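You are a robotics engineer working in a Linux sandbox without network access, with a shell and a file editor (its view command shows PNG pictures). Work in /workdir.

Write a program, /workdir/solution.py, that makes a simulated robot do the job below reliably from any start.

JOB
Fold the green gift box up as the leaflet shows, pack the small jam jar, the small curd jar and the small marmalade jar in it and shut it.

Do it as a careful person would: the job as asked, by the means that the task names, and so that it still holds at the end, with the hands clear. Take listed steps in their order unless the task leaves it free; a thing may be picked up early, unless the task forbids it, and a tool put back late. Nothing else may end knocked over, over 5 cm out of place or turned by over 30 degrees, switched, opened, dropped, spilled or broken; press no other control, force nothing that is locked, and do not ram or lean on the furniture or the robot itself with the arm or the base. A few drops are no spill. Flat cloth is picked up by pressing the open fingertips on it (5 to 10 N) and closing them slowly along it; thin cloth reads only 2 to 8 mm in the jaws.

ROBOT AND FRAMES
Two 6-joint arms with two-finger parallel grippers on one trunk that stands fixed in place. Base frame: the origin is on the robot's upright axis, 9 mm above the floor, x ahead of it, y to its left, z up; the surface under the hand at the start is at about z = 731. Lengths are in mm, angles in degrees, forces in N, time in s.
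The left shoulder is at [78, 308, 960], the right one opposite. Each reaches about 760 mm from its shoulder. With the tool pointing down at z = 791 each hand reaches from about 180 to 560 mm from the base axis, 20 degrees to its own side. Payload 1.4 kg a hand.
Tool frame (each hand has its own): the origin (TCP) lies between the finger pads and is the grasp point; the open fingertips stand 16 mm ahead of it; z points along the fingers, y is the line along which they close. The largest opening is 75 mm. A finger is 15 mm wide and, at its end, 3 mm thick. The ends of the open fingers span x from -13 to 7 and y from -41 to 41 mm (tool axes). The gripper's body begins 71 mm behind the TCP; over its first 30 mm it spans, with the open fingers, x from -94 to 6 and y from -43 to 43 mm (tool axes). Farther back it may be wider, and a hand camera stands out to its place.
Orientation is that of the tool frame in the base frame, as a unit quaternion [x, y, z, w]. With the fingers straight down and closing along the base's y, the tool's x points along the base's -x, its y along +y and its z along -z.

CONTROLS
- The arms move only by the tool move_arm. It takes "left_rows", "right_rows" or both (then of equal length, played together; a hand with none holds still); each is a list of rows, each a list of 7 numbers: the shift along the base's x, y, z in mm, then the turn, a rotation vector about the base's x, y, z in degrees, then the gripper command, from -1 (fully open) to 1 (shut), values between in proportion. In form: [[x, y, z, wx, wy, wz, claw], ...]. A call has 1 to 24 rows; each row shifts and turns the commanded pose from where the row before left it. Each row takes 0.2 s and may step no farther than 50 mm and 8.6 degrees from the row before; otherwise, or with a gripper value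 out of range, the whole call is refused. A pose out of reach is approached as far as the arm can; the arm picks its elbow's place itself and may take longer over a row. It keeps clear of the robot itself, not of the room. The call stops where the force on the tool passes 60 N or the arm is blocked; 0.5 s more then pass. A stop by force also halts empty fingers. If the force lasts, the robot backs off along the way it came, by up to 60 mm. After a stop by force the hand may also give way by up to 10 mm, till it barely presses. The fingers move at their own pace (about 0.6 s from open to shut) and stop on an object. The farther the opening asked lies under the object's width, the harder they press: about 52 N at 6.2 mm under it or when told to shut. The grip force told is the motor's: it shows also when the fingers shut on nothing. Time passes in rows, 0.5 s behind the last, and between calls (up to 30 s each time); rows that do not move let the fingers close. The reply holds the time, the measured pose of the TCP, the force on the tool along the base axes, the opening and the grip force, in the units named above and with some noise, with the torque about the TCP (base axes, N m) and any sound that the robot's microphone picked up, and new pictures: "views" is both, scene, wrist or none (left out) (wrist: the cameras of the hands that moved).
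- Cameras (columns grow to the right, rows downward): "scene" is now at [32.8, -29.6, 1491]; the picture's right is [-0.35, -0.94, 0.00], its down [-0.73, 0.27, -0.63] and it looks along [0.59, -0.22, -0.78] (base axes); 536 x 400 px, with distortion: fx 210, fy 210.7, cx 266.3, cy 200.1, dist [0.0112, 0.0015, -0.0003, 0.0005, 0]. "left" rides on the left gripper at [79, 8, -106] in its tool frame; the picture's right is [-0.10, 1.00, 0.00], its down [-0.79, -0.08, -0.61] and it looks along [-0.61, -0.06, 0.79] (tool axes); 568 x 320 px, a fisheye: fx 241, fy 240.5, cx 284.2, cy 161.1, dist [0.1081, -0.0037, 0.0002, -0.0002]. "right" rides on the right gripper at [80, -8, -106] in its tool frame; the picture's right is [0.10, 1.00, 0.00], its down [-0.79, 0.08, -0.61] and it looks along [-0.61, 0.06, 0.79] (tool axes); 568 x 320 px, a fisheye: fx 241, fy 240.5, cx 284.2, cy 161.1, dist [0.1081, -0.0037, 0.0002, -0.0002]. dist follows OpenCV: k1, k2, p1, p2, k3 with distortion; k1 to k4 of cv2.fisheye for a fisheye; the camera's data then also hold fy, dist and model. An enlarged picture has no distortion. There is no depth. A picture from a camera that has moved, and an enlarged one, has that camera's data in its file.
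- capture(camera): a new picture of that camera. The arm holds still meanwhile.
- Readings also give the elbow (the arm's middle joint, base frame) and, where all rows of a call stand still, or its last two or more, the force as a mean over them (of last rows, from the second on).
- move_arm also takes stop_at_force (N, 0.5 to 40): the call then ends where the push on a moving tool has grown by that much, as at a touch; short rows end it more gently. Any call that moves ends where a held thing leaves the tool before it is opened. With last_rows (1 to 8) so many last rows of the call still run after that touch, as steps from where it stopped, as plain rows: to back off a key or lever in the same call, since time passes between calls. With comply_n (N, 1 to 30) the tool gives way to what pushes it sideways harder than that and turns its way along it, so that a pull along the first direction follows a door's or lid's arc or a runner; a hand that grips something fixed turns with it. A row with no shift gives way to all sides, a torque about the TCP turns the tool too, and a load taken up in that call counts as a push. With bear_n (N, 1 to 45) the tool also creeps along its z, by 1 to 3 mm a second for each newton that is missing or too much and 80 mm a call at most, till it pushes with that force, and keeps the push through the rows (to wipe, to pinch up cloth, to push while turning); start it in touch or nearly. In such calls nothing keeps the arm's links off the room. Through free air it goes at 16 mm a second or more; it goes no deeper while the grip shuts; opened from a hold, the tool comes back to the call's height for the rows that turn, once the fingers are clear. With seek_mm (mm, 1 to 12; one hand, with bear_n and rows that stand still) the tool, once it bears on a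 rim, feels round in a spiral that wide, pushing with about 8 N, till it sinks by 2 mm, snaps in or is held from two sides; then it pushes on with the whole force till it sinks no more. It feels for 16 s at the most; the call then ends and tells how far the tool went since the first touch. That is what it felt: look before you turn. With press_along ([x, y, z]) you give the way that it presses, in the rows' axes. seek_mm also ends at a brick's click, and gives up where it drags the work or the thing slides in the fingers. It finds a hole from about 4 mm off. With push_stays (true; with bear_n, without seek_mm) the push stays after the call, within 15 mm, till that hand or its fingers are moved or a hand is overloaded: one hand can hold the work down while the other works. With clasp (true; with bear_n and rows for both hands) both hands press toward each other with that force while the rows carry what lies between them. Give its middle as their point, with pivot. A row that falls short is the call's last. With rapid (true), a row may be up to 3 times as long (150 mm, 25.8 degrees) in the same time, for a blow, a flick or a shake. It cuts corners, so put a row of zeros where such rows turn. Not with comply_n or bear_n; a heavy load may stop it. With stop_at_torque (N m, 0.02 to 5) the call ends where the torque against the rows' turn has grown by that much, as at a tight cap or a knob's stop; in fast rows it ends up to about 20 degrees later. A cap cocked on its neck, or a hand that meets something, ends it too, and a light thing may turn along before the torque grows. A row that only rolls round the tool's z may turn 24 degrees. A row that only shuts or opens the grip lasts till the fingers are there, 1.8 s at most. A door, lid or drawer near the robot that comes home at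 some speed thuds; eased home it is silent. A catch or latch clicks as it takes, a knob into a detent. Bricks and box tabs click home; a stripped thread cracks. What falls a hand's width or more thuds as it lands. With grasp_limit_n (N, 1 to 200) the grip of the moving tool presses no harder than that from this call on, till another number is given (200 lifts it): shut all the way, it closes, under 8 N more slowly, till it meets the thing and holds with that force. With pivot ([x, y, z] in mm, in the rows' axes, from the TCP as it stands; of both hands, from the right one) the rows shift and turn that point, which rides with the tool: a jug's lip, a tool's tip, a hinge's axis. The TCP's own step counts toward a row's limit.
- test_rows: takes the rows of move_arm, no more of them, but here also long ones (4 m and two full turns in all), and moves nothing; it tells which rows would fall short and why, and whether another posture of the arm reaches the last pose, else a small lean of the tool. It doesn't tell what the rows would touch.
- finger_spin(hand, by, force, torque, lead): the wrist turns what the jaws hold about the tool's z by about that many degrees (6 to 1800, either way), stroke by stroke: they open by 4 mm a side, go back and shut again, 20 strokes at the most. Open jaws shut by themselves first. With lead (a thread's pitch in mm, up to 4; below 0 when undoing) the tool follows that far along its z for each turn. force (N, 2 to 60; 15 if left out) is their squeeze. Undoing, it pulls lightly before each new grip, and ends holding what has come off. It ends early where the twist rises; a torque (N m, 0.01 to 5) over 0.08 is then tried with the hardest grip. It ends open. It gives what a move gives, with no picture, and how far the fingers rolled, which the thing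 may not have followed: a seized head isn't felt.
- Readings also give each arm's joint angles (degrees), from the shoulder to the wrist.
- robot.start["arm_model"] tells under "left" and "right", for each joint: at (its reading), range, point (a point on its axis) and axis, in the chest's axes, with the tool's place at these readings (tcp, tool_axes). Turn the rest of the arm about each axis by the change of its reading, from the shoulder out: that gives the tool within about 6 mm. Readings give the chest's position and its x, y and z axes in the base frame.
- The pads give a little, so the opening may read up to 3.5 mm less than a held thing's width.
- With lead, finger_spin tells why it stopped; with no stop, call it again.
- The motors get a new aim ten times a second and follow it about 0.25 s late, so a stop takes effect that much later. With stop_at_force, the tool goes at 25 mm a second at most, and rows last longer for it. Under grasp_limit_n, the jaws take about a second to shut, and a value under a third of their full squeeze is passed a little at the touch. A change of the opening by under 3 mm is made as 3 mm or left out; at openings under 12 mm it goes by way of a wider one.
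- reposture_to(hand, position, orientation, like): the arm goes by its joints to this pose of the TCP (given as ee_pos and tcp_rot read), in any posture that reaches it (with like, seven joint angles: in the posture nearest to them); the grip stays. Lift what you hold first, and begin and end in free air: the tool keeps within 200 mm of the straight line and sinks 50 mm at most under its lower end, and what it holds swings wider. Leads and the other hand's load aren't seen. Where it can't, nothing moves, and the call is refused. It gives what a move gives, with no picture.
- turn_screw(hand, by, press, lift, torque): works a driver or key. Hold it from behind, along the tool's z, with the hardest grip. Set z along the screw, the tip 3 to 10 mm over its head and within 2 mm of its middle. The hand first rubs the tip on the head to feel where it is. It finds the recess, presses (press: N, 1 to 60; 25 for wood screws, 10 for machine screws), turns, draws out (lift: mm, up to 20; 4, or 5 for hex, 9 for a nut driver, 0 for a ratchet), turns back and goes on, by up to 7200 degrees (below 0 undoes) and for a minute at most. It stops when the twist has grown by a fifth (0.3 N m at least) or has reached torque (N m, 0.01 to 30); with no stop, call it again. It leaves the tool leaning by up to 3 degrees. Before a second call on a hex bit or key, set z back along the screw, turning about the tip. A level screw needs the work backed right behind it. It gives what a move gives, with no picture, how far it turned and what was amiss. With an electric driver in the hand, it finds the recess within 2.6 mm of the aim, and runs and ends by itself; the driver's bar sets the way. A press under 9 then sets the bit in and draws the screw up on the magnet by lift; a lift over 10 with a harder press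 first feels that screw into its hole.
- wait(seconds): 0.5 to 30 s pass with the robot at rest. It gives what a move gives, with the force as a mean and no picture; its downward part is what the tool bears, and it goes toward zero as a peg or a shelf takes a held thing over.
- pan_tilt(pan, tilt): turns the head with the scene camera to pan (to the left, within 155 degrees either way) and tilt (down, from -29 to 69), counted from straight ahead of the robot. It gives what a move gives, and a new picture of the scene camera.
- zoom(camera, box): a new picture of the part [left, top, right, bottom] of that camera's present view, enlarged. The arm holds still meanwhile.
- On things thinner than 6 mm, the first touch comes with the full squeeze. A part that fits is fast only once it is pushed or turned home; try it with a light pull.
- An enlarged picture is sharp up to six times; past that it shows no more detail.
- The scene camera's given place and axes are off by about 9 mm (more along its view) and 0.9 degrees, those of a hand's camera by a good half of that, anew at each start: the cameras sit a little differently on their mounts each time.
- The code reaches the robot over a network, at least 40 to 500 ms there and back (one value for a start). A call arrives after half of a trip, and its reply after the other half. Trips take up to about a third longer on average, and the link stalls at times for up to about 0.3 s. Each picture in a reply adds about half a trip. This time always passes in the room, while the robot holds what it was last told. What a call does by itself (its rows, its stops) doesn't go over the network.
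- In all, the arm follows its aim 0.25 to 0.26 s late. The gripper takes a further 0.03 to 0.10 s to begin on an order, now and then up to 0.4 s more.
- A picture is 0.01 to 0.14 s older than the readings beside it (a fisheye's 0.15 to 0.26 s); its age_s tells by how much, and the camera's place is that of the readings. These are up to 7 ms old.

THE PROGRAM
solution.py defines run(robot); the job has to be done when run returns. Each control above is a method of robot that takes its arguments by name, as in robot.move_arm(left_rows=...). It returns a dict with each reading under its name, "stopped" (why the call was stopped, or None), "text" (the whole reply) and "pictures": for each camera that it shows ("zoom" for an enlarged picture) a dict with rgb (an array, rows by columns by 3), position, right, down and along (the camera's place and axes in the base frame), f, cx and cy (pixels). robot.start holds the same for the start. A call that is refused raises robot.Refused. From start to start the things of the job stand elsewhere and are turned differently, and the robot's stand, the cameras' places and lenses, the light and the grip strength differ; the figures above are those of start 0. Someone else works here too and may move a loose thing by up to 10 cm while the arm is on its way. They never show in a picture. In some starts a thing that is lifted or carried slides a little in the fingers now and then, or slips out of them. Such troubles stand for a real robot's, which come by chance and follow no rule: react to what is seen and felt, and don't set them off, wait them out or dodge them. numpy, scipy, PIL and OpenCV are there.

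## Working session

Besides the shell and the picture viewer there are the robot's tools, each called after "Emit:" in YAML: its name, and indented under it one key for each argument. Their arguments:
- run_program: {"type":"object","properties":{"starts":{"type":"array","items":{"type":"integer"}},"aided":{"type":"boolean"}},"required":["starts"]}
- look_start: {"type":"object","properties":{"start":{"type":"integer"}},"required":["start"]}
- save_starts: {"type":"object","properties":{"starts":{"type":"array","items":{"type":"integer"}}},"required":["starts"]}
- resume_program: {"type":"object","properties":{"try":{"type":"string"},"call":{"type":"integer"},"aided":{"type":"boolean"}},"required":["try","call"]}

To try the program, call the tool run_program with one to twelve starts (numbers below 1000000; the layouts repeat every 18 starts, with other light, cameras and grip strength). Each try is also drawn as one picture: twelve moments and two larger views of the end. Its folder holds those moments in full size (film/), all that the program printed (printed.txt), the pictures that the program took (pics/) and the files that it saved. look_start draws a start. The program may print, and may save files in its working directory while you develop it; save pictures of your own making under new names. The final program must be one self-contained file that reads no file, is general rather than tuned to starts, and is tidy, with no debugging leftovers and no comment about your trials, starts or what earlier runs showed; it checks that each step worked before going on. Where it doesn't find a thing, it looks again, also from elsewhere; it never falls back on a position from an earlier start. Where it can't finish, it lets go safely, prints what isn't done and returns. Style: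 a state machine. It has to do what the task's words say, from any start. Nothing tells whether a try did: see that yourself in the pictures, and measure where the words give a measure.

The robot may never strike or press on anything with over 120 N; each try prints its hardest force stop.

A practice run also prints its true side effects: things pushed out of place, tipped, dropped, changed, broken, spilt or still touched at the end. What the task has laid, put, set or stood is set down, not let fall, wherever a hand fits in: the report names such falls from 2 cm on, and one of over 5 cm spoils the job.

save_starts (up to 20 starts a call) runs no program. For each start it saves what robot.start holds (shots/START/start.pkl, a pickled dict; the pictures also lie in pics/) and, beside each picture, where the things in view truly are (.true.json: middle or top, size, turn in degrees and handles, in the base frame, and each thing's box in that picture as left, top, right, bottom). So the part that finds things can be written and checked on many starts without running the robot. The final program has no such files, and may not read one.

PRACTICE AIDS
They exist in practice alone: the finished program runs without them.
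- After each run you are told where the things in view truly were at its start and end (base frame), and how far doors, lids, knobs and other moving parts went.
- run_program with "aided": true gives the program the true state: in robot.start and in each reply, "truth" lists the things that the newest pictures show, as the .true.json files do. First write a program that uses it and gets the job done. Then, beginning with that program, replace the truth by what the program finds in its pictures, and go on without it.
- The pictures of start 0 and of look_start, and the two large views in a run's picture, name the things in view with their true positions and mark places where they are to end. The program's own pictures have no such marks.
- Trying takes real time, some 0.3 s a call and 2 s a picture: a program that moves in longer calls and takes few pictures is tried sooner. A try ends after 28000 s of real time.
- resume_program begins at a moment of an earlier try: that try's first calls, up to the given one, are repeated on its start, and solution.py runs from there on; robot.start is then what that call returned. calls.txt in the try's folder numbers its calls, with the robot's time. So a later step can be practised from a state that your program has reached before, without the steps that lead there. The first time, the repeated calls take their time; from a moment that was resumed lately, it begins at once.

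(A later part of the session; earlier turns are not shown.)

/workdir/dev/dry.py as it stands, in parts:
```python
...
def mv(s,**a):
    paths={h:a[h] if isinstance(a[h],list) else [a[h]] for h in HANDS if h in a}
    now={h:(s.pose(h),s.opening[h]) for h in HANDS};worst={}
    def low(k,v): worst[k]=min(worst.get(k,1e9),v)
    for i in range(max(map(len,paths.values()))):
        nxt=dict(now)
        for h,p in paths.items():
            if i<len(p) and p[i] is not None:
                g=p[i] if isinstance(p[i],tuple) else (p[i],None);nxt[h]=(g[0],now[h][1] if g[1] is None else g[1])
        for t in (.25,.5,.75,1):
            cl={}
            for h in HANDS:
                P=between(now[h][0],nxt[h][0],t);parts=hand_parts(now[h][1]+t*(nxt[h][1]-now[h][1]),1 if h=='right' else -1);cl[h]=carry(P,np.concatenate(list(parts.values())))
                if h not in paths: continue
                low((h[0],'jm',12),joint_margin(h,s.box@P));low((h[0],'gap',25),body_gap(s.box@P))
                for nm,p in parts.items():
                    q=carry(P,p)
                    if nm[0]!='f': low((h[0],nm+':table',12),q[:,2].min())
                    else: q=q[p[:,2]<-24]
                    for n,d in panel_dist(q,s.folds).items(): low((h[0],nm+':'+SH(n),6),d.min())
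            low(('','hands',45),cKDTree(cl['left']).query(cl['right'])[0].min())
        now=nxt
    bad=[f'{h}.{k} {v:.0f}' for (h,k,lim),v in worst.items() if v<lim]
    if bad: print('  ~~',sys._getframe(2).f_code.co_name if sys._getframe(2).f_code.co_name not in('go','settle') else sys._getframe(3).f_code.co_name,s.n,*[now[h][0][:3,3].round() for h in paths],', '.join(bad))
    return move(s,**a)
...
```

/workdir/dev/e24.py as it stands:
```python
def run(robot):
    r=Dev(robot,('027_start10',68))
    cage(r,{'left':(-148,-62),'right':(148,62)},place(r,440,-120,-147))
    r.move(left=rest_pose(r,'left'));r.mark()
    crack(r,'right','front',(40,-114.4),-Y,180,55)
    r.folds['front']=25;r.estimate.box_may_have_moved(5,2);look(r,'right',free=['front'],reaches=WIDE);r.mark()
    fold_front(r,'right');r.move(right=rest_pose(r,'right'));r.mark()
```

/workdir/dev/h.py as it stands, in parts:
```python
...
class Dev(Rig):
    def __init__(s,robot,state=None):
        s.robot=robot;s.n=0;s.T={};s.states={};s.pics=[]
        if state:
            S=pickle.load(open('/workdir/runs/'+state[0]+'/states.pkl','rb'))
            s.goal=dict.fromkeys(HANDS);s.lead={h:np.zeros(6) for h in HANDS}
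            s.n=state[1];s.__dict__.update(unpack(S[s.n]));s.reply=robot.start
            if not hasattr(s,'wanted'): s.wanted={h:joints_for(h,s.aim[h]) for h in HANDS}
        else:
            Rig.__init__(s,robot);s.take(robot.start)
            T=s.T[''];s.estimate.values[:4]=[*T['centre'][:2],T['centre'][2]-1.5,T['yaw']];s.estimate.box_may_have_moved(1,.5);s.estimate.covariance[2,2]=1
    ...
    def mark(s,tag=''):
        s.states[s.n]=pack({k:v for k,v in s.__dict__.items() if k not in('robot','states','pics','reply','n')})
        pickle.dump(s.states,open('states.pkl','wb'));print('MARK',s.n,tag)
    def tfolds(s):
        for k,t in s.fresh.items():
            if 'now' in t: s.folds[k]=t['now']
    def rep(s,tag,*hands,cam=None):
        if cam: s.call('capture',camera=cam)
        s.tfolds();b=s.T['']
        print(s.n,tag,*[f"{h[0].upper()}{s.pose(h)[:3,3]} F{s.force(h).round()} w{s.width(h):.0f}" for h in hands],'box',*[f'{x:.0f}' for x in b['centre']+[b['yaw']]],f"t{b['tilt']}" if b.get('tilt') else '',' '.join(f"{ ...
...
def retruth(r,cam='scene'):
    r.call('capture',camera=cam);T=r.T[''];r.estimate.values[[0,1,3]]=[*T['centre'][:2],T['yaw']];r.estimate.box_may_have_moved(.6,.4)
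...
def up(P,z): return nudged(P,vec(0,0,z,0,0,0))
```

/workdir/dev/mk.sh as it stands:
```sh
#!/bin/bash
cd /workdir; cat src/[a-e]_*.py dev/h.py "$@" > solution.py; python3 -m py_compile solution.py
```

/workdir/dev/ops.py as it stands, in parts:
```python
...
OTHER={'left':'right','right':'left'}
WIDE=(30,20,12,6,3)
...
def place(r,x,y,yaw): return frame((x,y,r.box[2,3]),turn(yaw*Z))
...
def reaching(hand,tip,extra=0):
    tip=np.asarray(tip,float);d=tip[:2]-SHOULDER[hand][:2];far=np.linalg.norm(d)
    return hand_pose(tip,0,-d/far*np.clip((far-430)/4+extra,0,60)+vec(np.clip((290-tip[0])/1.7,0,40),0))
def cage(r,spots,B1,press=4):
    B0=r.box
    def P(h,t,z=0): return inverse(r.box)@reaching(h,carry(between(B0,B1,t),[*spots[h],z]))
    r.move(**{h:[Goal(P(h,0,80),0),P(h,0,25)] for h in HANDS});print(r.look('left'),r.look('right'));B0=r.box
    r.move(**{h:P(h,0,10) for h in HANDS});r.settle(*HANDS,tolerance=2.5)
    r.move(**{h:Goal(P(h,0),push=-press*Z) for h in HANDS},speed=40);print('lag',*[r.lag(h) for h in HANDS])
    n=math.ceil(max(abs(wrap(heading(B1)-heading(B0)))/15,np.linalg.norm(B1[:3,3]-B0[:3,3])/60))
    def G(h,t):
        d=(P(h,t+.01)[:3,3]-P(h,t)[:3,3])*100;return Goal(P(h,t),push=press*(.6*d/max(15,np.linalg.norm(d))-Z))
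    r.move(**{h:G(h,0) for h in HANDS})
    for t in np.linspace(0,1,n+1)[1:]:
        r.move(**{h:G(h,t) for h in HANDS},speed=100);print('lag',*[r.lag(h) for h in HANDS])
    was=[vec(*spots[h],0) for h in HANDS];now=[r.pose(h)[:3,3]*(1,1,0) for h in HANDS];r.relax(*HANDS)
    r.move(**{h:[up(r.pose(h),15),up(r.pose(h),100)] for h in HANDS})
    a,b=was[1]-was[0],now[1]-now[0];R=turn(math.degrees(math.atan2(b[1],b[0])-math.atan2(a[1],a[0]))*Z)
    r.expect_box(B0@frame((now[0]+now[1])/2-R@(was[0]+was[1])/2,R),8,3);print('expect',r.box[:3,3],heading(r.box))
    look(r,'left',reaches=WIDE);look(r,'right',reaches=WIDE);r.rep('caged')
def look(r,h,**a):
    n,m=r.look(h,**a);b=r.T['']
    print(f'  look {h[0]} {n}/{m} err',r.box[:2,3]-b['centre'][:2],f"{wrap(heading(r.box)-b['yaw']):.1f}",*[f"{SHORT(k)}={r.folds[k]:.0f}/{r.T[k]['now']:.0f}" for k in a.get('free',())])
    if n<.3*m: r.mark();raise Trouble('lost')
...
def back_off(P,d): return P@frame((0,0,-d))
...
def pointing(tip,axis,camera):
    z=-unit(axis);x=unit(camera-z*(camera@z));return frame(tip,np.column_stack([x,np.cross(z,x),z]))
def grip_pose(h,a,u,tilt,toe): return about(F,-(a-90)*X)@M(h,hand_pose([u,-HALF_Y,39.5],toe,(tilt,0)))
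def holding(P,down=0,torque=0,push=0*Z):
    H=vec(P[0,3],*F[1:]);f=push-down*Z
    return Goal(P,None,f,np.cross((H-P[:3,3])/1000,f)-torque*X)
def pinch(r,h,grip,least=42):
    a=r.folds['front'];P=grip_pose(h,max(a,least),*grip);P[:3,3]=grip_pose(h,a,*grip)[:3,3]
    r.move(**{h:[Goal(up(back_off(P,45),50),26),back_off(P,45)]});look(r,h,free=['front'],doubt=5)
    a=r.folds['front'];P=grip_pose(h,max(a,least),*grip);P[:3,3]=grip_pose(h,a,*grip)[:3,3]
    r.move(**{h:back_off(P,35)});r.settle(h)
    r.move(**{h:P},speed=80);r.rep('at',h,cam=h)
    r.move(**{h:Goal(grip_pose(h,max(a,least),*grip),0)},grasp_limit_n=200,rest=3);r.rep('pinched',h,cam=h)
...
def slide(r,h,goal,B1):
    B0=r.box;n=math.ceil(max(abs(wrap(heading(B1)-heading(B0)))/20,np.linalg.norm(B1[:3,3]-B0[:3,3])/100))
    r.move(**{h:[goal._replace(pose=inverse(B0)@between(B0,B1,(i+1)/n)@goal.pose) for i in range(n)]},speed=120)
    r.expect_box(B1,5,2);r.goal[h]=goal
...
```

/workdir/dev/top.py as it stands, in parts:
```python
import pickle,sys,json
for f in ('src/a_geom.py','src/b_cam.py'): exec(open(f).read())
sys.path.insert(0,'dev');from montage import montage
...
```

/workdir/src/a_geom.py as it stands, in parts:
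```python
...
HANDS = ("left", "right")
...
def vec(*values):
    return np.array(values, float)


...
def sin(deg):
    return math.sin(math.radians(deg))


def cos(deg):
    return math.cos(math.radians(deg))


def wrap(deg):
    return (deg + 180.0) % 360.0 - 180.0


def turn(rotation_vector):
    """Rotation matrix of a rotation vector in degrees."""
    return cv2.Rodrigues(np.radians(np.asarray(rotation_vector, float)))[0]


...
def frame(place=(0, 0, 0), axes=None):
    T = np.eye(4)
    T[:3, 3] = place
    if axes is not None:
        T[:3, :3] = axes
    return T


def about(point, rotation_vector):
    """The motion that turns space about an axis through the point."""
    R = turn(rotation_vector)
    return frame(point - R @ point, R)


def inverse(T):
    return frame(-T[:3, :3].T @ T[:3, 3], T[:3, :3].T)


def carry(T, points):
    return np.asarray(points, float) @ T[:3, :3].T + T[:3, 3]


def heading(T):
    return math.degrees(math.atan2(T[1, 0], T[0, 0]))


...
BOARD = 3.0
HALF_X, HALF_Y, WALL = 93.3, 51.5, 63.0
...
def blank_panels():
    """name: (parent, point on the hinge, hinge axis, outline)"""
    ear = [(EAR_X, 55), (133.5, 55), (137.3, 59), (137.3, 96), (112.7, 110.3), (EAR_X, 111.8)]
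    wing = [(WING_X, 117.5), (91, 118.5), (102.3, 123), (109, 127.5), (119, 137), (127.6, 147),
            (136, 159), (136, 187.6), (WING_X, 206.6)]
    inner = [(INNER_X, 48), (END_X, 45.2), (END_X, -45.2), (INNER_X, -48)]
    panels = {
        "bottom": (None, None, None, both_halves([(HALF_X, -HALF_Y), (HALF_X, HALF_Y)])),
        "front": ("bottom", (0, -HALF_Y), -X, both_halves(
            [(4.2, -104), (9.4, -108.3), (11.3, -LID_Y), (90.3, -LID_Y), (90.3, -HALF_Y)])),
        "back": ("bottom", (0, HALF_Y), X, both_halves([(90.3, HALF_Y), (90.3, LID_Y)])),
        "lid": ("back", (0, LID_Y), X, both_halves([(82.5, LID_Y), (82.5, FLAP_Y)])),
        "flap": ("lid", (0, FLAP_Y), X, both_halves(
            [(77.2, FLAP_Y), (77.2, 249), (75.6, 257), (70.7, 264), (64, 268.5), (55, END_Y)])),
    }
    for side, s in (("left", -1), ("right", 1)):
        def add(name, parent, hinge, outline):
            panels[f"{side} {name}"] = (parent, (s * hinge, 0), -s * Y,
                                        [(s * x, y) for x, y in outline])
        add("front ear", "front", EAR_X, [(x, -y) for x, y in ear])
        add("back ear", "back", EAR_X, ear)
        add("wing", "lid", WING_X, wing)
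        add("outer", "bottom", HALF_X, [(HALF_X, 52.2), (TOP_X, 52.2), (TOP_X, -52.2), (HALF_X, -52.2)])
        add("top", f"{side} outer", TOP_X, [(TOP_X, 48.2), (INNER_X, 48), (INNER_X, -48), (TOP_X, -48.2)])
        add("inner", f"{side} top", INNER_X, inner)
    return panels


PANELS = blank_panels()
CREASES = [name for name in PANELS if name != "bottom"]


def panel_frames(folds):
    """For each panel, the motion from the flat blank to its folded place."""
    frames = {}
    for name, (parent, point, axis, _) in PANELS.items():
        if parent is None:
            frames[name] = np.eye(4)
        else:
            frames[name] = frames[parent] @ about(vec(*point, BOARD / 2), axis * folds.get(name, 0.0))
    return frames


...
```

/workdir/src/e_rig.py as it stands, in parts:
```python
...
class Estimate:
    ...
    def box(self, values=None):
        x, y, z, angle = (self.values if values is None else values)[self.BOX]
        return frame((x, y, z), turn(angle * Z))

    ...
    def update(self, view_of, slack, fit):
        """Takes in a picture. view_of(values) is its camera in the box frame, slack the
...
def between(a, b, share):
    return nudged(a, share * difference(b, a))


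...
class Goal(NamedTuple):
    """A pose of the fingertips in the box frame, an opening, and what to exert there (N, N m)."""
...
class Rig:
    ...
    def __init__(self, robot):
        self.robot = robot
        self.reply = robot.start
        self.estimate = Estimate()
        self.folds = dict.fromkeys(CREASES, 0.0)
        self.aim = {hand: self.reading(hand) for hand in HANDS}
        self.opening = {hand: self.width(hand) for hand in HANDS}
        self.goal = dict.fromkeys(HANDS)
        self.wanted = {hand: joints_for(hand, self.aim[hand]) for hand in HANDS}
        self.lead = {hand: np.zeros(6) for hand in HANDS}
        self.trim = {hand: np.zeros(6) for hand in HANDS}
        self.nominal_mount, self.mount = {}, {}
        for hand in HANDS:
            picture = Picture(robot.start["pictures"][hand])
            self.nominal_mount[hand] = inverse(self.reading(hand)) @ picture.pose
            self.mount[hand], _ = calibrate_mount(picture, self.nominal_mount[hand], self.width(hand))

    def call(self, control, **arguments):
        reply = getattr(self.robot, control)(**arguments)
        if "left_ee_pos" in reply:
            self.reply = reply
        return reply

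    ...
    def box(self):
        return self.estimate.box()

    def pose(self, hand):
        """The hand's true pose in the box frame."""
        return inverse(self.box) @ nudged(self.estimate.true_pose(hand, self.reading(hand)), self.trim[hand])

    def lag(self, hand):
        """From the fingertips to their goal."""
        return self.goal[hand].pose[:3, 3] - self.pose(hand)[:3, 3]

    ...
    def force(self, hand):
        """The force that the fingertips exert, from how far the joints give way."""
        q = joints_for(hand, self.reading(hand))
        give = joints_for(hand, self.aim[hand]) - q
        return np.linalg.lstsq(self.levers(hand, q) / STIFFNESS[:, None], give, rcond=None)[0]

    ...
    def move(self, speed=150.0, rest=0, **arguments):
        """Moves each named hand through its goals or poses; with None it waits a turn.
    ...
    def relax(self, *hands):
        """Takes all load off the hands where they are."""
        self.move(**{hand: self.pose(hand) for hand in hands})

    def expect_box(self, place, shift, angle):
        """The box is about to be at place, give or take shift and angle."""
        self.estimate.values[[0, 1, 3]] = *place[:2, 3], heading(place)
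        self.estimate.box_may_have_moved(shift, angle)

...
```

Emit:
resume_program:
  try: "027_start10"
  call: 68
  aided: true

```text
start 10: the program crashed; ended at 133 s after 27 calls; force stops 0; side effects: preserves box front is still touched; picture: runs/041_start10/film.png
truly, at the start (base frame, mm): green gift box middle [378.0, 13.0, 750.0], turned -66.0 degrees; small jam jar middle [547.0, 221.0, 768.0], turned -179.0 degrees; green gift box inside top [381.0, 14.0, 751.0], turned -66.0 degrees; small curd jar middle [448.0, 307.0, 768.0], turned 30.0 degrees; small marmalade jar middle [609.0, -188.0, 768.0], turned 60.0 degrees; green gift box right front ear middle [350.0, -124.0, 750.0], turned to -0.0 degrees (shut 90.0, open 0.0); green gift box front wall middle [302.0, -22.0, 750.0], turned to 0.0 degrees (shut 90.0, open 0.0); green gift box right outer wall middle [429.0, -101.0, 750.0], turned to -0.0 degrees (shut 90.0, open 0.0); green gift box right wall top middle [444.0, -133.0, 750.0], turned to -0.0 degrees (shut 90.0, open 0.0); green gift box right inner wall middle [458.0, -164.0, 750.0], turned to -0.0 degrees (shut 90.0, open 0.0); green gift box right back ear middle [498.0, -56.0, 750.0], turned to 0.0 degrees (shut 90.0, open 0.0); green gift box left front ear middle [257.0, 81.0, 750.0], turned to -0.0 degrees (shut 90.0, open 0.0); green gift box back wall middle [454.0, 47.0, 750.0], turned to -0.0 degrees (shut 90.0, open 0.0); green gift box left outer wall middle [326.0, 126.0, 750.0], turned to -0.0 degrees (shut 90.0, open 0.0); green gift box left wall top middle [312.0, 158.0, 750.0], turned to -0.0 degrees (shut 90.0, open 0.0); green gift box left back ear middle [406.0, 149.0, 750.0], turned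 to 0.0 degrees (shut 90.0, open 0.0)
truly, at the end (base frame, mm): green gift box middle [423.0, -46.0, 750.0], turned -124.0 degrees; small jam jar middle [500.0, 449.0, 768.0], turned -150.0 degrees; green gift box inside top [426.0, -48.0, 751.0], turned -124.0 degrees; small curd jar middle [418.0, 444.0, 768.0], turned 31.0 degrees; small marmalade jar middle [460.0, -416.0, 768.0], turned -8.0 degrees; green gift box front wall middle [361.0, -3.0, 770.0], turned to 40.4 degrees (shut 90.0, open 0.0); green gift box right front ear middle [298.0, -96.0, 769.0], turned to 0.0 degrees (shut 90.0, open 0.0); green gift box right outer wall middle [352.0, -149.0, 750.0], turned to 0.1 degrees (shut 90.0, open 0.0); green gift box right wall top middle [332.0, -178.0, 750.0], turned to 0.0 degrees (shut 90.0, open 0.0); green gift box left front ear middle [425.0, 89.0, 769.0], turned to 0.0 degrees (shut 90.0, open 0.0); green gift box back wall middle [491.0, -93.0, 750.0], turned to 0.0 degrees (shut 90.0, open 0.0); green gift box right back ear middle [426.0, -185.0, 750.0], turned to 0.0 degrees (shut 90.0, open 0.0); green gift box right inner wall middle [313.0, -206.0, 750.0], turned to -0.0 degrees (shut 90.0, open 0.0); green gift box left outer wall middle [494.0, 57.0, 750.0], turned to 0.1 degrees (shut 90.0, open 0.0); green gift box left wall top middle [513.0, 86.0, 750.0], turned to 0.1 degrees (shut 90.0, open 0.0); green gift box left back ear middle [554.0, 1.0, 750.0], turned to 0.0 degrees (shut 90.0, open 0.0)
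truly, parts that move: green gift box right front ear turns from 90 (shut) to 0 (open) degrees: -0 at the start, -0 to -0 on the way, 0 at the end; green gift box front wall turns from 90 (shut) to 0 (open) degrees: 0 at the start, 0 to 40.4 on the way, 40.4 at the end; green gift box right outer wall turns from 90 (shut) to 0 (open) degrees: -0 at the start, -0 to 0.1 on the way, 0.1 at the end; green gift box right wall top turns from 90 (shut) to 0 (open) degrees: -0 at the start, -0 to -0 on the way, 0 at the end; green gift box right inner wall turns from 90 (shut) to 0 (open) degrees: -0 at the start, -0 to -0 on the way, -0 at the end; green gift box right back ear turns from 90 (shut) to 0 (open) degrees: 0 at the start, 0 to 0 on the way, 0 at the end; green gift box left front ear turns from 90 (shut) to 0 (open) degrees: -0 at the start, -0 to -0 on the way, 0 at the end; green gift box back wall turns from 90 (shut) to 0 (open) degrees: -0 at the start, -0 to -0 on the way, 0 at the end
[264, 372] [163, 225]
lag [ 0.4 -2.  -0.2] [-0.  1.  0.]
lag [-0.4 -9.3  0.1] [  7.  -11.4  -0.2]
lag [-0.2 -4.3  0.6] [ 2.1 -7.5 -0.3]
lag [36.2 36.3  0.1] [ 1.4 -3.6 -0.2]
lag [84.9 77.1  1.1] [ 2.2 -1.1  0.3]
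expect [402.7 -75.9 748.4] -129.27892077056507
  look l 247/260 err [ 1.3 -1.8] 0.7
  look r 297/401 err [ 0.7 -0.8] 0.5
83 caged box 423 -46 750 -125  
MARK 84 
  look r 131/224 err [ 0.1 -0.4] 0.4
in [ 44.8 -44.   -4.7] out [  44.9 -118.1   -7.1] grip 0.2 w 74.1 F [  0.4  -2.3 -34.2] [-2.1, 0.2, 32.9]
in [ 43.6 -44.1  -4.2] out [  43.6 -113.4   -6.9] grip 16.8 w 69.4 F [  0.3   0.6 -34.3]
in [ 41.1 -43.4   0. ] out [  41.3 -111.8    8.8] grip 16.5 w 69.0 F [ -0.2  -1.9 -29.3]
in [ 40.6 -42.9   0. ] out [  40.9 -104.5   24.8] grip 13.9 w 66.4 F [ -0.5  -0.9 -28.5]
in [ 40.  -48.1  -0.2] out [ 40.5 -95.   35.7] grip 17.4 w 59.1 F [ -0.8   1.4 -27.5]
Traceback (most recent call last):
  File "solution.py", line 836, in run
    crack(r,'right','front',(40,-114.4),-Y,180,55)
    ~~~~~^^^^^^^^^^^^^^^^^^^^^^^^^^^^^^^^^^^^^^^^^
  File "solution.py", line 800, in crack
    r.move(**{h:[G(about(pivot,b*axis)@P,-35*Z-5*out,4*Z,0) for b in (a-7,a)]},speed=100);print(tips())
    ~~~~~~^^^^^^^^^^^^^^^^^^^^^^^^^^^^^^^^^^^^^^^^^^^^^^^^^^^^^^^^^^^^^^^^^^^^^^^^^^^^^^^
  File "solution.py", line 718, in move
    q=joints_for(h,s.box@P);raise RuntimeError(f'{h} margin {P[:3,3]} {q}')
                            ^^^^^^^^^^^^^^^^^^^^^^^^^^^^^^^^^^^^^^^^^^^^^^^
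RuntimeError: right margin [ 40.  -65.   31.3] [ 26.2  76.9  42.4  93.2 -43.9 -42.5]
```

```bash
cd /workdir && cat > dev/e26.py <<'EOF'
def tbox(r):
    b=r.T[''];return frame((*b['centre'][:2],r.box[2,3]),turn(b['yaw']*Z))
def drag(r,spots,B1,press,mu):
    B0=r.box
    def P(h,t,z=3): return inverse(r.box)@reaching(h,carry(between(B0,B1,t),[*spots[h],z]))
    r.move(**{h:[Goal(P(h,0,80),0),P(h,0,14)] for h in HANDS})
    r.move(**{h:Goal(P(h,0),push=-2*Z) for h in HANDS},speed=30);r.move(**{h:Goal(P(h,0),push=-press*Z) for h in HANDS},speed=60)
    def G(h,t):
        d=(P(h,t+.01)[:3,3]-P(h,t)[:3,3])*100;return Goal(P(h,t),push=press*(mu*d/max(15,np.linalg.norm(d))-Z))
    for t in np.linspace(0,1,4):
        r.move(**{h:G(h,t) for h in HANDS},speed=100);r.call('capture',camera='scene')
        print(f't{t:.1f}',*[f"{h[0]} on{(inverse(tbox(r))@r.box@r.pose(h))[:3,3]} lag{r.lag(h)} F{r.force(h)}" for h in HANDS],r.T['']['yaw'])
    r.relax(*HANDS);r.move(**{h:[up(r.pose(h),15),up(r.pose(h),100)] for h in HANDS});retruth(r);print(r.box[:3,3],heading(r.box))
def run(robot):
    r=Dev(robot,('027_start10',68));r.look('left');r.look('right')
    drag(r,{'left':(-125,-25),'right':(125,25)},place(r,430,-80,-135),6,.3)
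    drag(r,{'left':(-125,-25),'right':(125,25)},place(r,420,20,-90),14,.3)
EOF
dev/mk.sh dev/ops.py dev/e26.py && python3 dev/dry.py
```

```text
Traceback (most recent call last):
  File "/workdir/dev/dry.py", line 62, in <module>
    G['run'](mock);print('calls to',mock.r.n)
    ~~~~~~~~^^^^^^
  File "solution.py", line 847, in run
    drag(r,{'left':(-125,-25),'right':(125,25)},place(r,430,-80,-135),6,.3)
    ~~~~^^^^^^^^^^^^^^^^^^^^^^^^^^^^^^^^^^^^^^^^^^^^^^^^^^^^^^^^^^^^^^^^^^^
  File "solution.py", line 844, in drag
    r.relax(*HANDS);r.move(**{h:[up(r.pose(h),15),up(r.pose(h),100)] for h in HANDS});retruth(r);print(r.box[:3,3],heading(r.box))
                                                                                                 ~~~~~^^^^^^^^^^^^^^^^^^^^^^^^^^^^
  File "/workdir/dev/dry.py", line 61, in <lambda>
    if not V: G['print']=lambda *a,**k: print(*a) if a[:1]==('MARK',) else None
                                                     ^^^^^^^^^^^^^^^^
ValueError: The truth value of an array with more than one element is ambiguous. Use a.any() or a.all()
```

Emit:
resume_program:
  try: "027_start10"
  call: 68
  aided: true

```text
start 10: the program ran to its end; ended at 128 s after 30 calls; force stops 0; side effects: none; picture: runs/042_start10/film.png
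truly, at the start (base frame, mm): green gift box middle [378.0, 13.0, 750.0], turned -66.0 degrees; small jam jar middle [547.0, 221.0, 768.0], turned -179.0 degrees; green gift box inside top [381.0, 14.0, 751.0], turned -66.0 degrees; small curd jar middle [448.0, 307.0, 768.0], turned 30.0 degrees; small marmalade jar middle [609.0, -188.0, 768.0], turned 60.0 degrees; green gift box right front ear middle [350.0, -124.0, 750.0], turned to -0.0 degrees (shut 90.0, open 0.0); green gift box front wall middle [302.0, -22.0, 750.0], turned to 0.0 degrees (shut 90.0, open 0.0); green gift box right outer wall middle [429.0, -101.0, 750.0], turned to -0.0 degrees (shut 90.0, open 0.0); green gift box right wall top middle [444.0, -133.0, 750.0], turned to -0.0 degrees (shut 90.0, open 0.0); green gift box right inner wall middle [458.0, -164.0, 750.0], turned to -0.0 degrees (shut 90.0, open 0.0); green gift box right back ear middle [498.0, -56.0, 750.0], turned to 0.0 degrees (shut 90.0, open 0.0); green gift box left front ear middle [257.0, 81.0, 750.0], turned to -0.0 degrees (shut 90.0, open 0.0); green gift box back wall middle [454.0, 47.0, 750.0], turned to -0.0 degrees (shut 90.0, open 0.0); green gift box left outer wall middle [326.0, 126.0, 750.0], turned to -0.0 degrees (shut 90.0, open 0.0); green gift box left wall top middle [312.0, 158.0, 750.0], turned to -0.0 degrees (shut 90.0, open 0.0); green gift box left back ear middle [406.0, 149.0, 750.0], turned to 0.0 degrees (shut 90.0, open 0.0)
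truly, at the end (base frame, mm): green gift box middle [423.0, 21.0, 750.0], turned -94.0 degrees; small jam jar middle [500.0, 449.0, 768.0], turned -150.0 degrees; green gift box inside top [427.0, 20.0, 751.0], turned -94.0 degrees; small curd jar middle [418.0, 444.0, 768.0], turned 31.0 degrees; small marmalade jar middle [460.0, -416.0, 768.0], turned -8.0 degrees; green gift box right outer wall middle [415.0, -104.0, 750.0], turned to -0.0 degrees (shut 90.0, open 0.0); green gift box right wall top middle [412.0, -139.0, 750.0], turned to 0.1 degrees (shut 90.0, open 0.0); green gift box left outer wall middle [432.0, 145.0, 750.0], turned to 0.0 degrees (shut 90.0, open 0.0); green gift box left wall top middle [435.0, 180.0, 750.0], turned to 0.1 degrees (shut 90.0, open 0.0); green gift box left front ear middle [350.0, 139.0, 750.0], turned to 0.0 degrees (shut 90.0, open 0.0); green gift box right back ear middle [497.0, -97.0, 750.0], turned to 0.0 degrees (shut 90.0, open 0.0); green gift box right inner wall middle [410.0, -173.0, 750.0], turned to 0.0 degrees (shut 90.0, open 0.0); green gift box left inner wall middle [437.0, 214.0, 750.0], turned to 0.0 degrees (shut 90.0, open 0.0); green gift box right front ear middle [334.0, -86.0, 750.0], turned to 0.0 degrees (shut 90.0, open 0.0); green gift box left back ear middle [513.0, 127.0, 750.0], turned to 0.1 degrees (shut 90.0, open 0.0); green gift box back wall middle [506.0, 15.0, 750.0], turned to 0.0 degrees (shut 90.0, open 0.0)
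truly, parts that move: green gift box right front ear turns from 90 (shut) to 0 (open) degrees: -0 at the start, -0 to -0 on the way, 0 at the end; green gift box front wall turns from 90 (shut) to 0 (open) degrees: 0 at the start, 0 to 0 on the way, 0 at the end; green gift box right outer wall turns from 90 (shut) to 0 (open) degrees: -0 at the start, -0 to -0 on the way, -0 at the end; green gift box right wall top turns from 90 (shut) to 0 (open) degrees: -0 at the start, -0 to 0.1 on the way, 0.1 at the end; green gift box right inner wall turns from 90 (shut) to 0 (open) degrees: -0 at the start, -0 to -0 on the way, 0 at the end; green gift box right back ear turns from 90 (shut) to 0 (open) degrees: 0 at the start, 0 to 0 on the way, 0 at the end; green gift box left front ear turns from 90 (shut) to 0 (open) degrees: -0 at the start, -0 to -0 on the way, 0 at the end; green gift box back wall turns from 90 (shut) to 0 (open) degrees: -0 at the start, -0 to -0 on the way, 0 at the end
t0.0 l on[-125.8  -24.4    2.1] lag[ 1.2 -0.7  0.9] F[ 1.1  0.6 -6.4] r on[125.6  23.5   2.4] lag[-0.4  2.2  0.6] F[ 1.5 -1.4 -6.6] -91.0
t0.3 l on[-124.2   -9.6    1.9] lag[-0.7 -5.1  1.1] F[ 0.8 -0.4 -4.7] r on[126.5  19.6   2.4] lag[ 2.2 -0.4  0.6] F[ 1.8 -1.4 -4.9] -102.0
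t0.7 l on[-124.2   -7.3    2.6] lag[2.3 2.  0.4] F[ 1.5  0.7 -6.2] r on[128.5  17.3   2.7] lag[ 2.6 -0.4  0.3] F[ 1.6 -1.6 -4.8] -114.0
t1.0 l on[-124.7   -3.2    4.7] lag[ 2.4  4.2 -1.7] F[ 2.1  1.  -6.9] r on[130.2  13.9   2.6] lag[0.7 2.6 0.4] F[ 1.2 -1.4 -4.9] -127.0
[423.  -73.  748.4] -127.00000000000001
t0.0 l on[-127.3  -34.3    1.1] lag[2.3 9.3 1.9] F[ -0.8  -3.4 -15.3] r on[123.   21.7   1.8] lag[2.  3.3 1.2] F[ -3.3   1.2 -14.2] -127.0
t0.3 l on[-129.1  -34.2    1.2] lag[ 5.6 -1.6  1.8] F[ -0.5  -5.  -13. ] r on[121.5  22.3   1.7] lag[2.2 1.4 1.3] F[ -3.4   0.6 -13. ] -117.0
t0.7 l on[-130.3  -35.4    1.2] lag[7.2 1.4 1.8] F[  0.   -4.6 -12.3] r on[120.6  23.6   1.6] lag[3.  2.5 1.4] F[ -3.5   0.2 -13.2] -105.0
t1.0 l on[-130.9  -38.7    1.8] lag[7.  4.5 1.2] F[  0.4  -4.1 -12.8] r on[119.5  25.8   1.1] lag[1.6 4.5 1.9] F[ -3.3  -0.3 -12.9] -94.0
[423.   21.  748.4] -94.0
```

```bash
cd /workdir && sed -i "s/print(\*a) if a\[:1\]==('MARK',)/print(*a) if a and isinstance(a[0],str) and a[0]=='MARK'/" dev/dry.py && python3 - <<'EOF'
s=open('dev/ops.py').read()
a=s.index("def cage");b=s.index("def look")
s=s[:a]+'''def drag(r,spots,B1,press=15):
    B0=r.box
    def P(h,t,z=3): return inverse(r.box)@reaching(h,carry(between(B0,B1,t),[*spots[h],z]))
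    r.move(**{h:[Goal(P(h,0,80),0),P(h,0,14)] for h in HANDS});look(r,'left');look(r,'right');B0=r.box
    r.move(**{h:Goal(P(h,0),push=-2*Z) for h in HANDS},speed=30);r.move(**{h:Goal(P(h,0),push=-press*Z) for h in HANDS},speed=80)
    was=[r.pose(h)[:3,3]*(1,1,0) for h in HANDS]
    n=math.ceil(max(abs(wrap(heading(B1)-heading(B0)))/15,np.linalg.norm(B1[:3,3]-B0[:3,3])/80))
    def G(h,t):
        d=(P(h,t+.01)[:3,3]-P(h,t)[:3,3])*100;return Goal(P(h,t),push=press*(.35*d/max(15,np.linalg.norm(d))-Z))
    r.move(**{h:[G(h,t) for t in np.linspace(0,1,n+1)] for h in HANDS},speed=100)
    print('lag',*[r.lag(h) for h in HANDS])
    now=[r.pose(h)[:3,3]*(1,1,0) for h in HANDS];r.relax(*HANDS)
    r.move(**{h:[up(r.pose(h),15),up(r.pose(h),100)] for h in HANDS})
    a,b=was[1]-was[0],now[1]-now[0];R=turn(math.degrees(math.atan2(b[1],b[0])-math.atan2(a[1],a[0]))*Z)
    r.expect_box(B0@frame((now[0]+now[1])/2-R@(was[0]+was[1])/2,R),8,3);print('expect',r.box[:3,3],heading(r.box))
    look(r,'left',reaches=WIDE);look(r,'right',reaches=WIDE);r.rep('dragged')
'''+s[b:]
open('dev/ops.py','w').write(s)
EOF
sed -i "s/cage(r,{'left':(-148,-62),'right':(148,62)}/drag(r,{'left':(-125,-25),'right':(125,25)}/" dev/e24.py; dev/mk.sh dev/ops.py dev/e24.py && python3 dev/dry.py
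```

```text
MARK 79 
MARK 92 
  ~~ pinch 95 [ 30. -86.  17.] r.f+:front 4
  ~~ pinch 97 [ 30. -80.  27.] r.f+:front 0
  ~~ let_go 102 [ 30. -60.  39.] r.f+:front 0, r.f-:front 0
MARK 106 
calls to 106
```

Emit:
resume_program:
  try: "027_start10"
  call: 68
  aided: true

```text
start 10: the program ran to its end; ended at 163 s after 46 calls; force stops 0; side effects: none; picture: runs/043_start10/film.png
truly, at the start (base frame, mm): green gift box middle [378.0, 13.0, 750.0], turned -66.0 degrees; small jam jar middle [547.0, 221.0, 768.0], turned -179.0 degrees; green gift box inside top [381.0, 14.0, 751.0], turned -66.0 degrees; small curd jar middle [448.0, 307.0, 768.0], turned 30.0 degrees; small marmalade jar middle [609.0, -188.0, 768.0], turned 60.0 degrees; green gift box right front ear middle [350.0, -124.0, 750.0], turned to -0.0 degrees (shut 90.0, open 0.0); green gift box front wall middle [302.0, -22.0, 750.0], turned to 0.0 degrees (shut 90.0, open 0.0); green gift box right outer wall middle [429.0, -101.0, 750.0], turned to -0.0 degrees (shut 90.0, open 0.0); green gift box right wall top middle [444.0, -133.0, 750.0], turned to -0.0 degrees (shut 90.0, open 0.0); green gift box right inner wall middle [458.0, -164.0, 750.0], turned to -0.0 degrees (shut 90.0, open 0.0); green gift box right back ear middle [498.0, -56.0, 750.0], turned to 0.0 degrees (shut 90.0, open 0.0); green gift box left front ear middle [257.0, 81.0, 750.0], turned to -0.0 degrees (shut 90.0, open 0.0); green gift box back wall middle [454.0, 47.0, 750.0], turned to -0.0 degrees (shut 90.0, open 0.0); green gift box left outer wall middle [326.0, 126.0, 750.0], turned to -0.0 degrees (shut 90.0, open 0.0); green gift box left wall top middle [312.0, 158.0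, 750.0], turned to -0.0 degrees (shut 90.0, open 0.0); green gift box left back ear middle [406.0, 149.0, 750.0], turned to 0.0 degrees (shut 90.0, open 0.0)
truly, at the end (base frame, mm): green gift box middle [434.0, -119.0, 750.0], turned -143.0 degrees; small jam jar middle [500.0, 449.0, 768.0], turned -150.0 degrees; green gift box inside top [436.0, -122.0, 751.0], turned -143.0 degrees; small curd jar middle [418.0, 444.0, 768.0], turned 31.0 degrees; small marmalade jar middle [460.0, -416.0, 768.0], turned -8.0 degrees; green gift box right inner wall middle [280.0, -237.0, 750.0], turned to -0.0 degrees (shut 90.0, open 0.0); green gift box right back ear middle [394.0, -252.0, 750.0], turned to 0.3 degrees (shut 90.0, open 0.0); green gift box right wall top middle [307.0, -216.0, 750.0], turned to 0.1 degrees (shut 90.0, open 0.0); green gift box right lid wing middle [450.0, -313.0, 750.0], turned to 0.7 degrees (shut 90.0, open 0.0); green gift box right outer wall middle [335.0, -195.0, 750.0], turned to 0.3 degrees (shut 90.0, open 0.0); green gift box right front ear middle [308.0, -139.0, 778.0], turned to -1.1 degrees (shut 90.0, open 0.0); green gift box back wall middle [485.0, -185.0, 750.0], turned to -0.0 degrees (shut 90.0, open 0.0); green gift box lid middle [534.0, -250.0, 750.0], turned to 0.1 degrees (shut 90.0, open 0.0); green gift box front wall middle [398.0, -71.0, 780.0], turned to 73.8 degrees (shut 90.0, open 0.0); green gift box tuck flap middle [581.0, -312.0, 750.0], turned to 0.0 degrees (shut 90.0, open 0.0); green gift box left lid wing middle [617.0, -186.0, 750.0], turned to 0.1 degrees (shut 90.0, open 0.0)
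truly, parts that move: green gift box right front ear turns from 90 (shut) to 0 (open) degrees: -0 at the start, -4.6 to -0 on the way, -1.1 at the end; green gift box front wall turns from 90 (shut) to 0 (open) degrees: 0 at the start, 0 to 139.8 on the way, 73.8 at the end; green gift box right outer wall turns from 90 (shut) to 0 (open) degrees: -0 at the start, -0 to 0.4 on the way, 0.3 at the end; green gift box right wall top turns from 90 (shut) to 0 (open) degrees: -0 at the start, -0 to 0.1 on the way, 0.1 at the end; green gift box right inner wall turns from 90 (shut) to 0 (open) degrees: -0 at the start, -0 to -0 on the way, -0 at the end; green gift box right back ear turns from 90 (shut) to 0 (open) degrees: 0 at the start, 0 to 0.3 on the way, 0.3 at the end; green gift box left front ear turns from 90 (shut) to 0 (open) degrees: -0 at the start, -4.6 to -0 on the way, -1.2 at the end; green gift box back wall turns from 90 (shut) to 0 (open) degrees: -0 at the start, -0 to 2.2 on the way, -0 at the end
  look l 198/313 err [-0.  -0.3] 0.2
  look r 140/261 err [ 0.1 -0.2] 0.2
lag [1.8 7.9 0.2] [-8.4  8.2  0.6]
expect [ 431.9 -125.   748.4] -144.2356986146331
  look l 184/188 err [-5.7 -2.4] 0.3
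  look r 298/384 err [-1.6 -0.8] 0.1
78 dragged box 435 -122 750 -143  
MARK 79 
  look r 133/229 err [-0.8 -0.5] 0.1
in [ 43.7 -42.6  -3.7] out [  43.6 -116.2   -6.3] grip 0.1 w 73.6 F [  0.3  -2.3 -33.7] [-1.0, 1.4, 31.9]
in [ 44.  -42.5  -4.3] out [  43.9 -113.3   -7.1] grip 15.9 w 70.8 F [  0.3   0.6 -33.4]
in [ 39.8 -41.9   0.3] out [  39.7 -111.8    8.6] grip 17.2 w 70.4 F [ -0.1  -2.  -28.7]
in [ 39.  -42.6   0.5] out [  39.1 -104.4   25.3] grip 14.1 w 66.6 F [ -0.2  -0.8 -28. ]
in [ 38.6 -45.3  -0.1] out [ 39.4 -94.9  36.6] grip 11.4 w 61.6 F [ -0.6   1.1 -27. ]
in [ 38.2 -46.   -0.7] out [ 39.3 -82.7  45.4] grip 16.7 w 58.9 F [ -0.3   3.2 -26.7]
93 cracked R[ 38.7 -64.3  22.4] F[ -0.   3. -27.] w59 box 436 -123 750 -143  front=55
  look r 226/273 err [-1.1  1. ] 0.0 front=25/25
MARK 96 
  look r 149/219 err [-1.1  1.1] 0.0 front=25/25
105 at R[ 31.9 -86.9  21.5] F[-1.  2. -2.] w26 box 437 -124 750 -143  front=25
107 pinched R[ 31.4 -79.1  33.4] F[-1.  1. -2.] w3 box 440 -127 752 -143 t2 front=38 back=2
109 over R[ 29.1 -17.5  30.6] F[-1. -3. -7.] w3 box 439 -122 752 -143 t2 front=140 rfe=-5 back=2 lfe=-5
  look r 135/211 err [-1.2  4.6] -1.6 front=80/74
MARK 114
```

```bash
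cd /workdir && python3 - <<'EOF'
s=open('src/a_geom.py').read()
s=s.replace('''"bottom": (None, None, None, both''','''"bottom": ("table", (0, -HALF_Y), X, both''').replace('''"front": ("bottom", (0, -HALF_Y), -X''','''"front": ("table", (0, -HALF_Y), -X''')
s=s.replace('CREASES = [name for name in PANELS if name != "bottom"]\n','')
s=s.replace('''        if parent is None:
            frames[name] = np.eye(4)
        else:
            frames[name] = frames[parent] @ about(vec(*point, BOARD / 2), axis * folds.get(name, 0.0))
''','''        fold = about(vec(*point, BOARD / 2), axis * folds.get(name, 0.0))
        frames[name] = fold if parent == "table" else frames[parent] @ fold
''')
s=s.replace('''"""name: (parent, point on the hinge, hinge axis, outline)"""''','''"""name: (parent, point on the hinge, hinge axis, outline)

    The front wall and the bottom both turn about their common crease, which stays on the table.
    """''')
open('src/a_geom.py','w').write(s)
s=open('src/e_rig.py').read().replace('dict.fromkeys(CREASES','dict.fromkeys(PANELS');open('src/e_rig.py','w').write(s)
s=open('dev/h.py').read()
s=s.replace("            if not hasattr(s,'wanted')","            s.folds.setdefault('bottom',0.)\n            if not hasattr(s,'wanted')")
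s=s.replace("        s.tfolds();b=s.T['']","        b=s.T['']")
open('dev/h.py','w').write(s)
s=open('dev/ops.py').read()
s=s.replace('''{r.T[k]['now']:.0f}"''','''{r.T.get(k,b).get('now',b.get('tilt',0)):.0f}"''')
s+='''
def torque(angle,length): return 3.05e-5*length*(7+.4*angle)
def fold_back(r,h,B):
    o=OTHER[h];g=(25,0,0);s=1 if h=='right' else -1
    pinch(r,o,g);slide(r,o,holding(grip_pose(o,r.folds['front'],*g),1),B);look(r,o,free=['front'],doubt=3,reaches=WIDE);r.mark()
    r.folds['bottom']=r.folds['front']-36;r.folds['front']=28
    r.move(**{o:[holding(grip_pose(o,a,*g),2) for a in (55,40,28)]},speed=100);r.rep('tilted',o,cam=o)
    def finger(b,t,e,force=0):
        T=panel_frames({'bottom':b,'back':t})['back']
        P=pointing(carry(T,[-s*15,HALF_Y+48,-2]),vec(s*sin(25),cos(e)*cos(25),sin(e)*cos(25)),s*X)
        return Goal(P,0,force*T[:3,2])
    b=r.folds['bottom'];P=frame((0,0,-12))@finger(b,0,5).pose
    r.move(**{h:[Goal(up(back_off(P,190),50),0),back_off(P,170)]});look(r,h,free=['bottom','back','lid'],doubt=6,reaches=WIDE);r.mark()
    b=r.folds['bottom'];P=frame((0,0,-12))@finger(b,0,5).pose
    r.move(**{h:P},speed=120);r.rep('under',h,cam=h)
    for b,t,a,e in ((b,5,35,8),(b,25,60,20),(32,50,75,35),(25,80,70,55),(12,110,50,70),(0,135,30,80),(0,150,28,85),(0,162,28,85)):
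        G=finger(b,t,e,torque(t,180)/.048+max(0,t-135)*.4)
        r.folds.update(bottom=b,back=t,front=a)
        r.move(**{h:G,o:holding(grip_pose(o,a,*g),4,0,-G.push*(1,1,0))},speed=100);r.rep(f't{t}',h,o,cam='scene');print('      lag',r.lag(h),r.lag(o))
    r.mark()
    for t,a,e in ((140,28,80),(115,45,70),(90,65,55),(70,80,45)):
        G=finger(0,t,e,max(0,t-95)*.1);r.folds.update(back=t,front=a)
        r.move(**{h:G,o:holding(grip_pose(o,a,*g),4,0,-G.push*(1,1,0))},speed=100)
    r.folds['back']=88;r.move(**{h:back_off(G.pose,60)});r.rep('free',h,o,cam='scene');r.mark()
'''
open('dev/ops.py','w').write(s)
EOF
cat > dev/e27.py <<'EOF'
def run(robot):
    r=Dev(robot,('043_start10',114));r.folds['front']=74
    fold_back(r,'right',place(r,440,80,-165))
EOF
dev/mk.sh dev/ops.py dev/e27.py && python3 dev/dry.py
```

```text
  ~~ pinch 119 [-25. -63.  38.] l.f+:front 2, l.f-:front 2
MARK 123 
  ~~ fold_back 123 [-25. -85.  19.] l.f+:front 2, l.f-:front 2
  ~~ fold_back 125 [ 57. 225.  91.] r.jm 3
MARK 127 
  ~~ fold_back 127 [-15.  70.  79.] r.jm 10
  ~~ fold_back 129 [-25. -83.  23.] [-15.  68.  94.] l.f+:front 2, l.f-:front 2, r.body:lid 5
  ~~ fold_back 131 [-25. -70.  34.] [-15.  56. 105.] l.f+:front 2, l.f-:front 2
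  ~~ fold_back 133 [-25. -61.  38.] [-15.  46. 103.] l.f+:front 2, l.f-:front 2
  ~~ fold_back 135 [-25. -64.  37.] [-15.  33.  92.] l.f+:front 2, l.f-:front 2
  ~~ fold_back 137 [-25. -76.  31.] [-15.  27.  65.] l.f+:front 2, l.f-:front 2
  ~~ fold_back 139 [-25. -84.  21.] [-15.  20.  38.] l.f+:front 2, l.f-:front 2
  ~~ fold_back 141 [-25. -85.  19.] [-15.  12.  29.] l.f+:front 2, l.f-:front 2, l.body:flap 3
  ~~ fold_back 143 [-25. -85.  19.] [-15.   7.  20.] l.f+:front 2, l.f-:front 2, l.f-:flap 0, l.body:flap 0
MARK 145 
  ~~ fold_back 145 [-25. -85.  19.] [-15.  17.  35.] l.f+:front 2, l.f-:front 2, r.f+:back 3, r.f+:lid 2
  ~~ fold_back 146 [-25. -78.  28.] [-15.  34.  46.] l.f+:front 2, l.f-:front 2, r.f+:back 0, r.f+:lid 0, r.f-:back 0, r.f-:lid 0, r.body:lid 0
  ~~ fold_back 147 [-25. -68.  36.] [-15.  55.  50.] l.f+:front 2, l.f-:front 2, r.f+:back 3, r.f+:lid 0, r.f-:back 2, r.f-:lid 0, r.body:lid 0, r.body:flap 0, r.wrist:lid 3, r.wrist:flap 3, r.cam:rw 0
  ~~ fold_back 148 [-25. -58.  39.] [-15.  71.  45.] l.f+:front 2, l.f-:front 2, r.f+:back 5, r.f+:lid 0, r.f-:back 4, r.f-:lid 0, r.body:lid 0, r.body:flap 0, r.wrist:lid 1, r.wrist:flap 0, r.cam:lid 4, r.cam:rw 0
MARK 151 
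calls to 151
```

```bash
cd /workdir && sed -i 's/((140,28,80),(115,45,70),(90,65,55),(70,80,45))/((140,28,78),(115,45,62),(90,65,42),(74,80,33))/' dev/ops.py && sed -i 's/440,80,-165/430,110,-165/' dev/e27.py && sed -i "s/if v<lim\]/if v<lim and not (k.startswith('f') and k.endswith(':front') and v>1.5)]/" dev/dry.py && dev/mk.sh dev/ops.py dev/e27.py && python3 dev/dry.py
```

```text
MARK 123 
  ~~ fold_back 125 [ 57. 225.  91.] r.jm 6
MARK 127 
  ~~ fold_back 129 [-25. -83.  23.] [-15.  68.  94.] r.body:lid 4
  ~~ fold_back 131 [-25. -70.  34.] [-15.  56. 105.] l.f-:front 2
  ~~ fold_back 137 [-25. -76.  31.] [-15.  27.  65.] l.f+:front 2
  ~~ fold_back 139 [-25. -84.  21.] [-15.  20.  38.] l.f+:front 2
  ~~ fold_back 141 [-25. -85.  19.] [-15.  12.  29.] l.body:flap 3
  ~~ fold_back 143 [-25. -85.  19.] [-15.   7.  20.] l.f-:flap 0, l.body:flap 0
MARK 145 
  ~~ fold_back 145 [-25. -85.  19.] [-15.  17.  35.] r.f+:back 3, r.f+:lid 3
  ~~ fold_back 146 [-25. -78.  28.] [-15.  34.  46.] r.f+:back 1, r.f+:lid 0, r.f-:back 1, r.f-:lid 1, r.body:lid 0
  ~~ fold_back 147 [-25. -68.  36.] [-15.  55.  50.] l.f-:front 2, r.f+:back 1, r.f+:lid 0, r.f-:back 1, r.f-:lid 0, r.body:lid 0
  ~~ fold_back 148 [-25. -58.  39.] [-15.  68.  47.] r.f+:back 5, r.f+:lid 0, r.f-:back 5, r.f-:lid 4, r.body:lid 0
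MARK 151 
calls to 151
```

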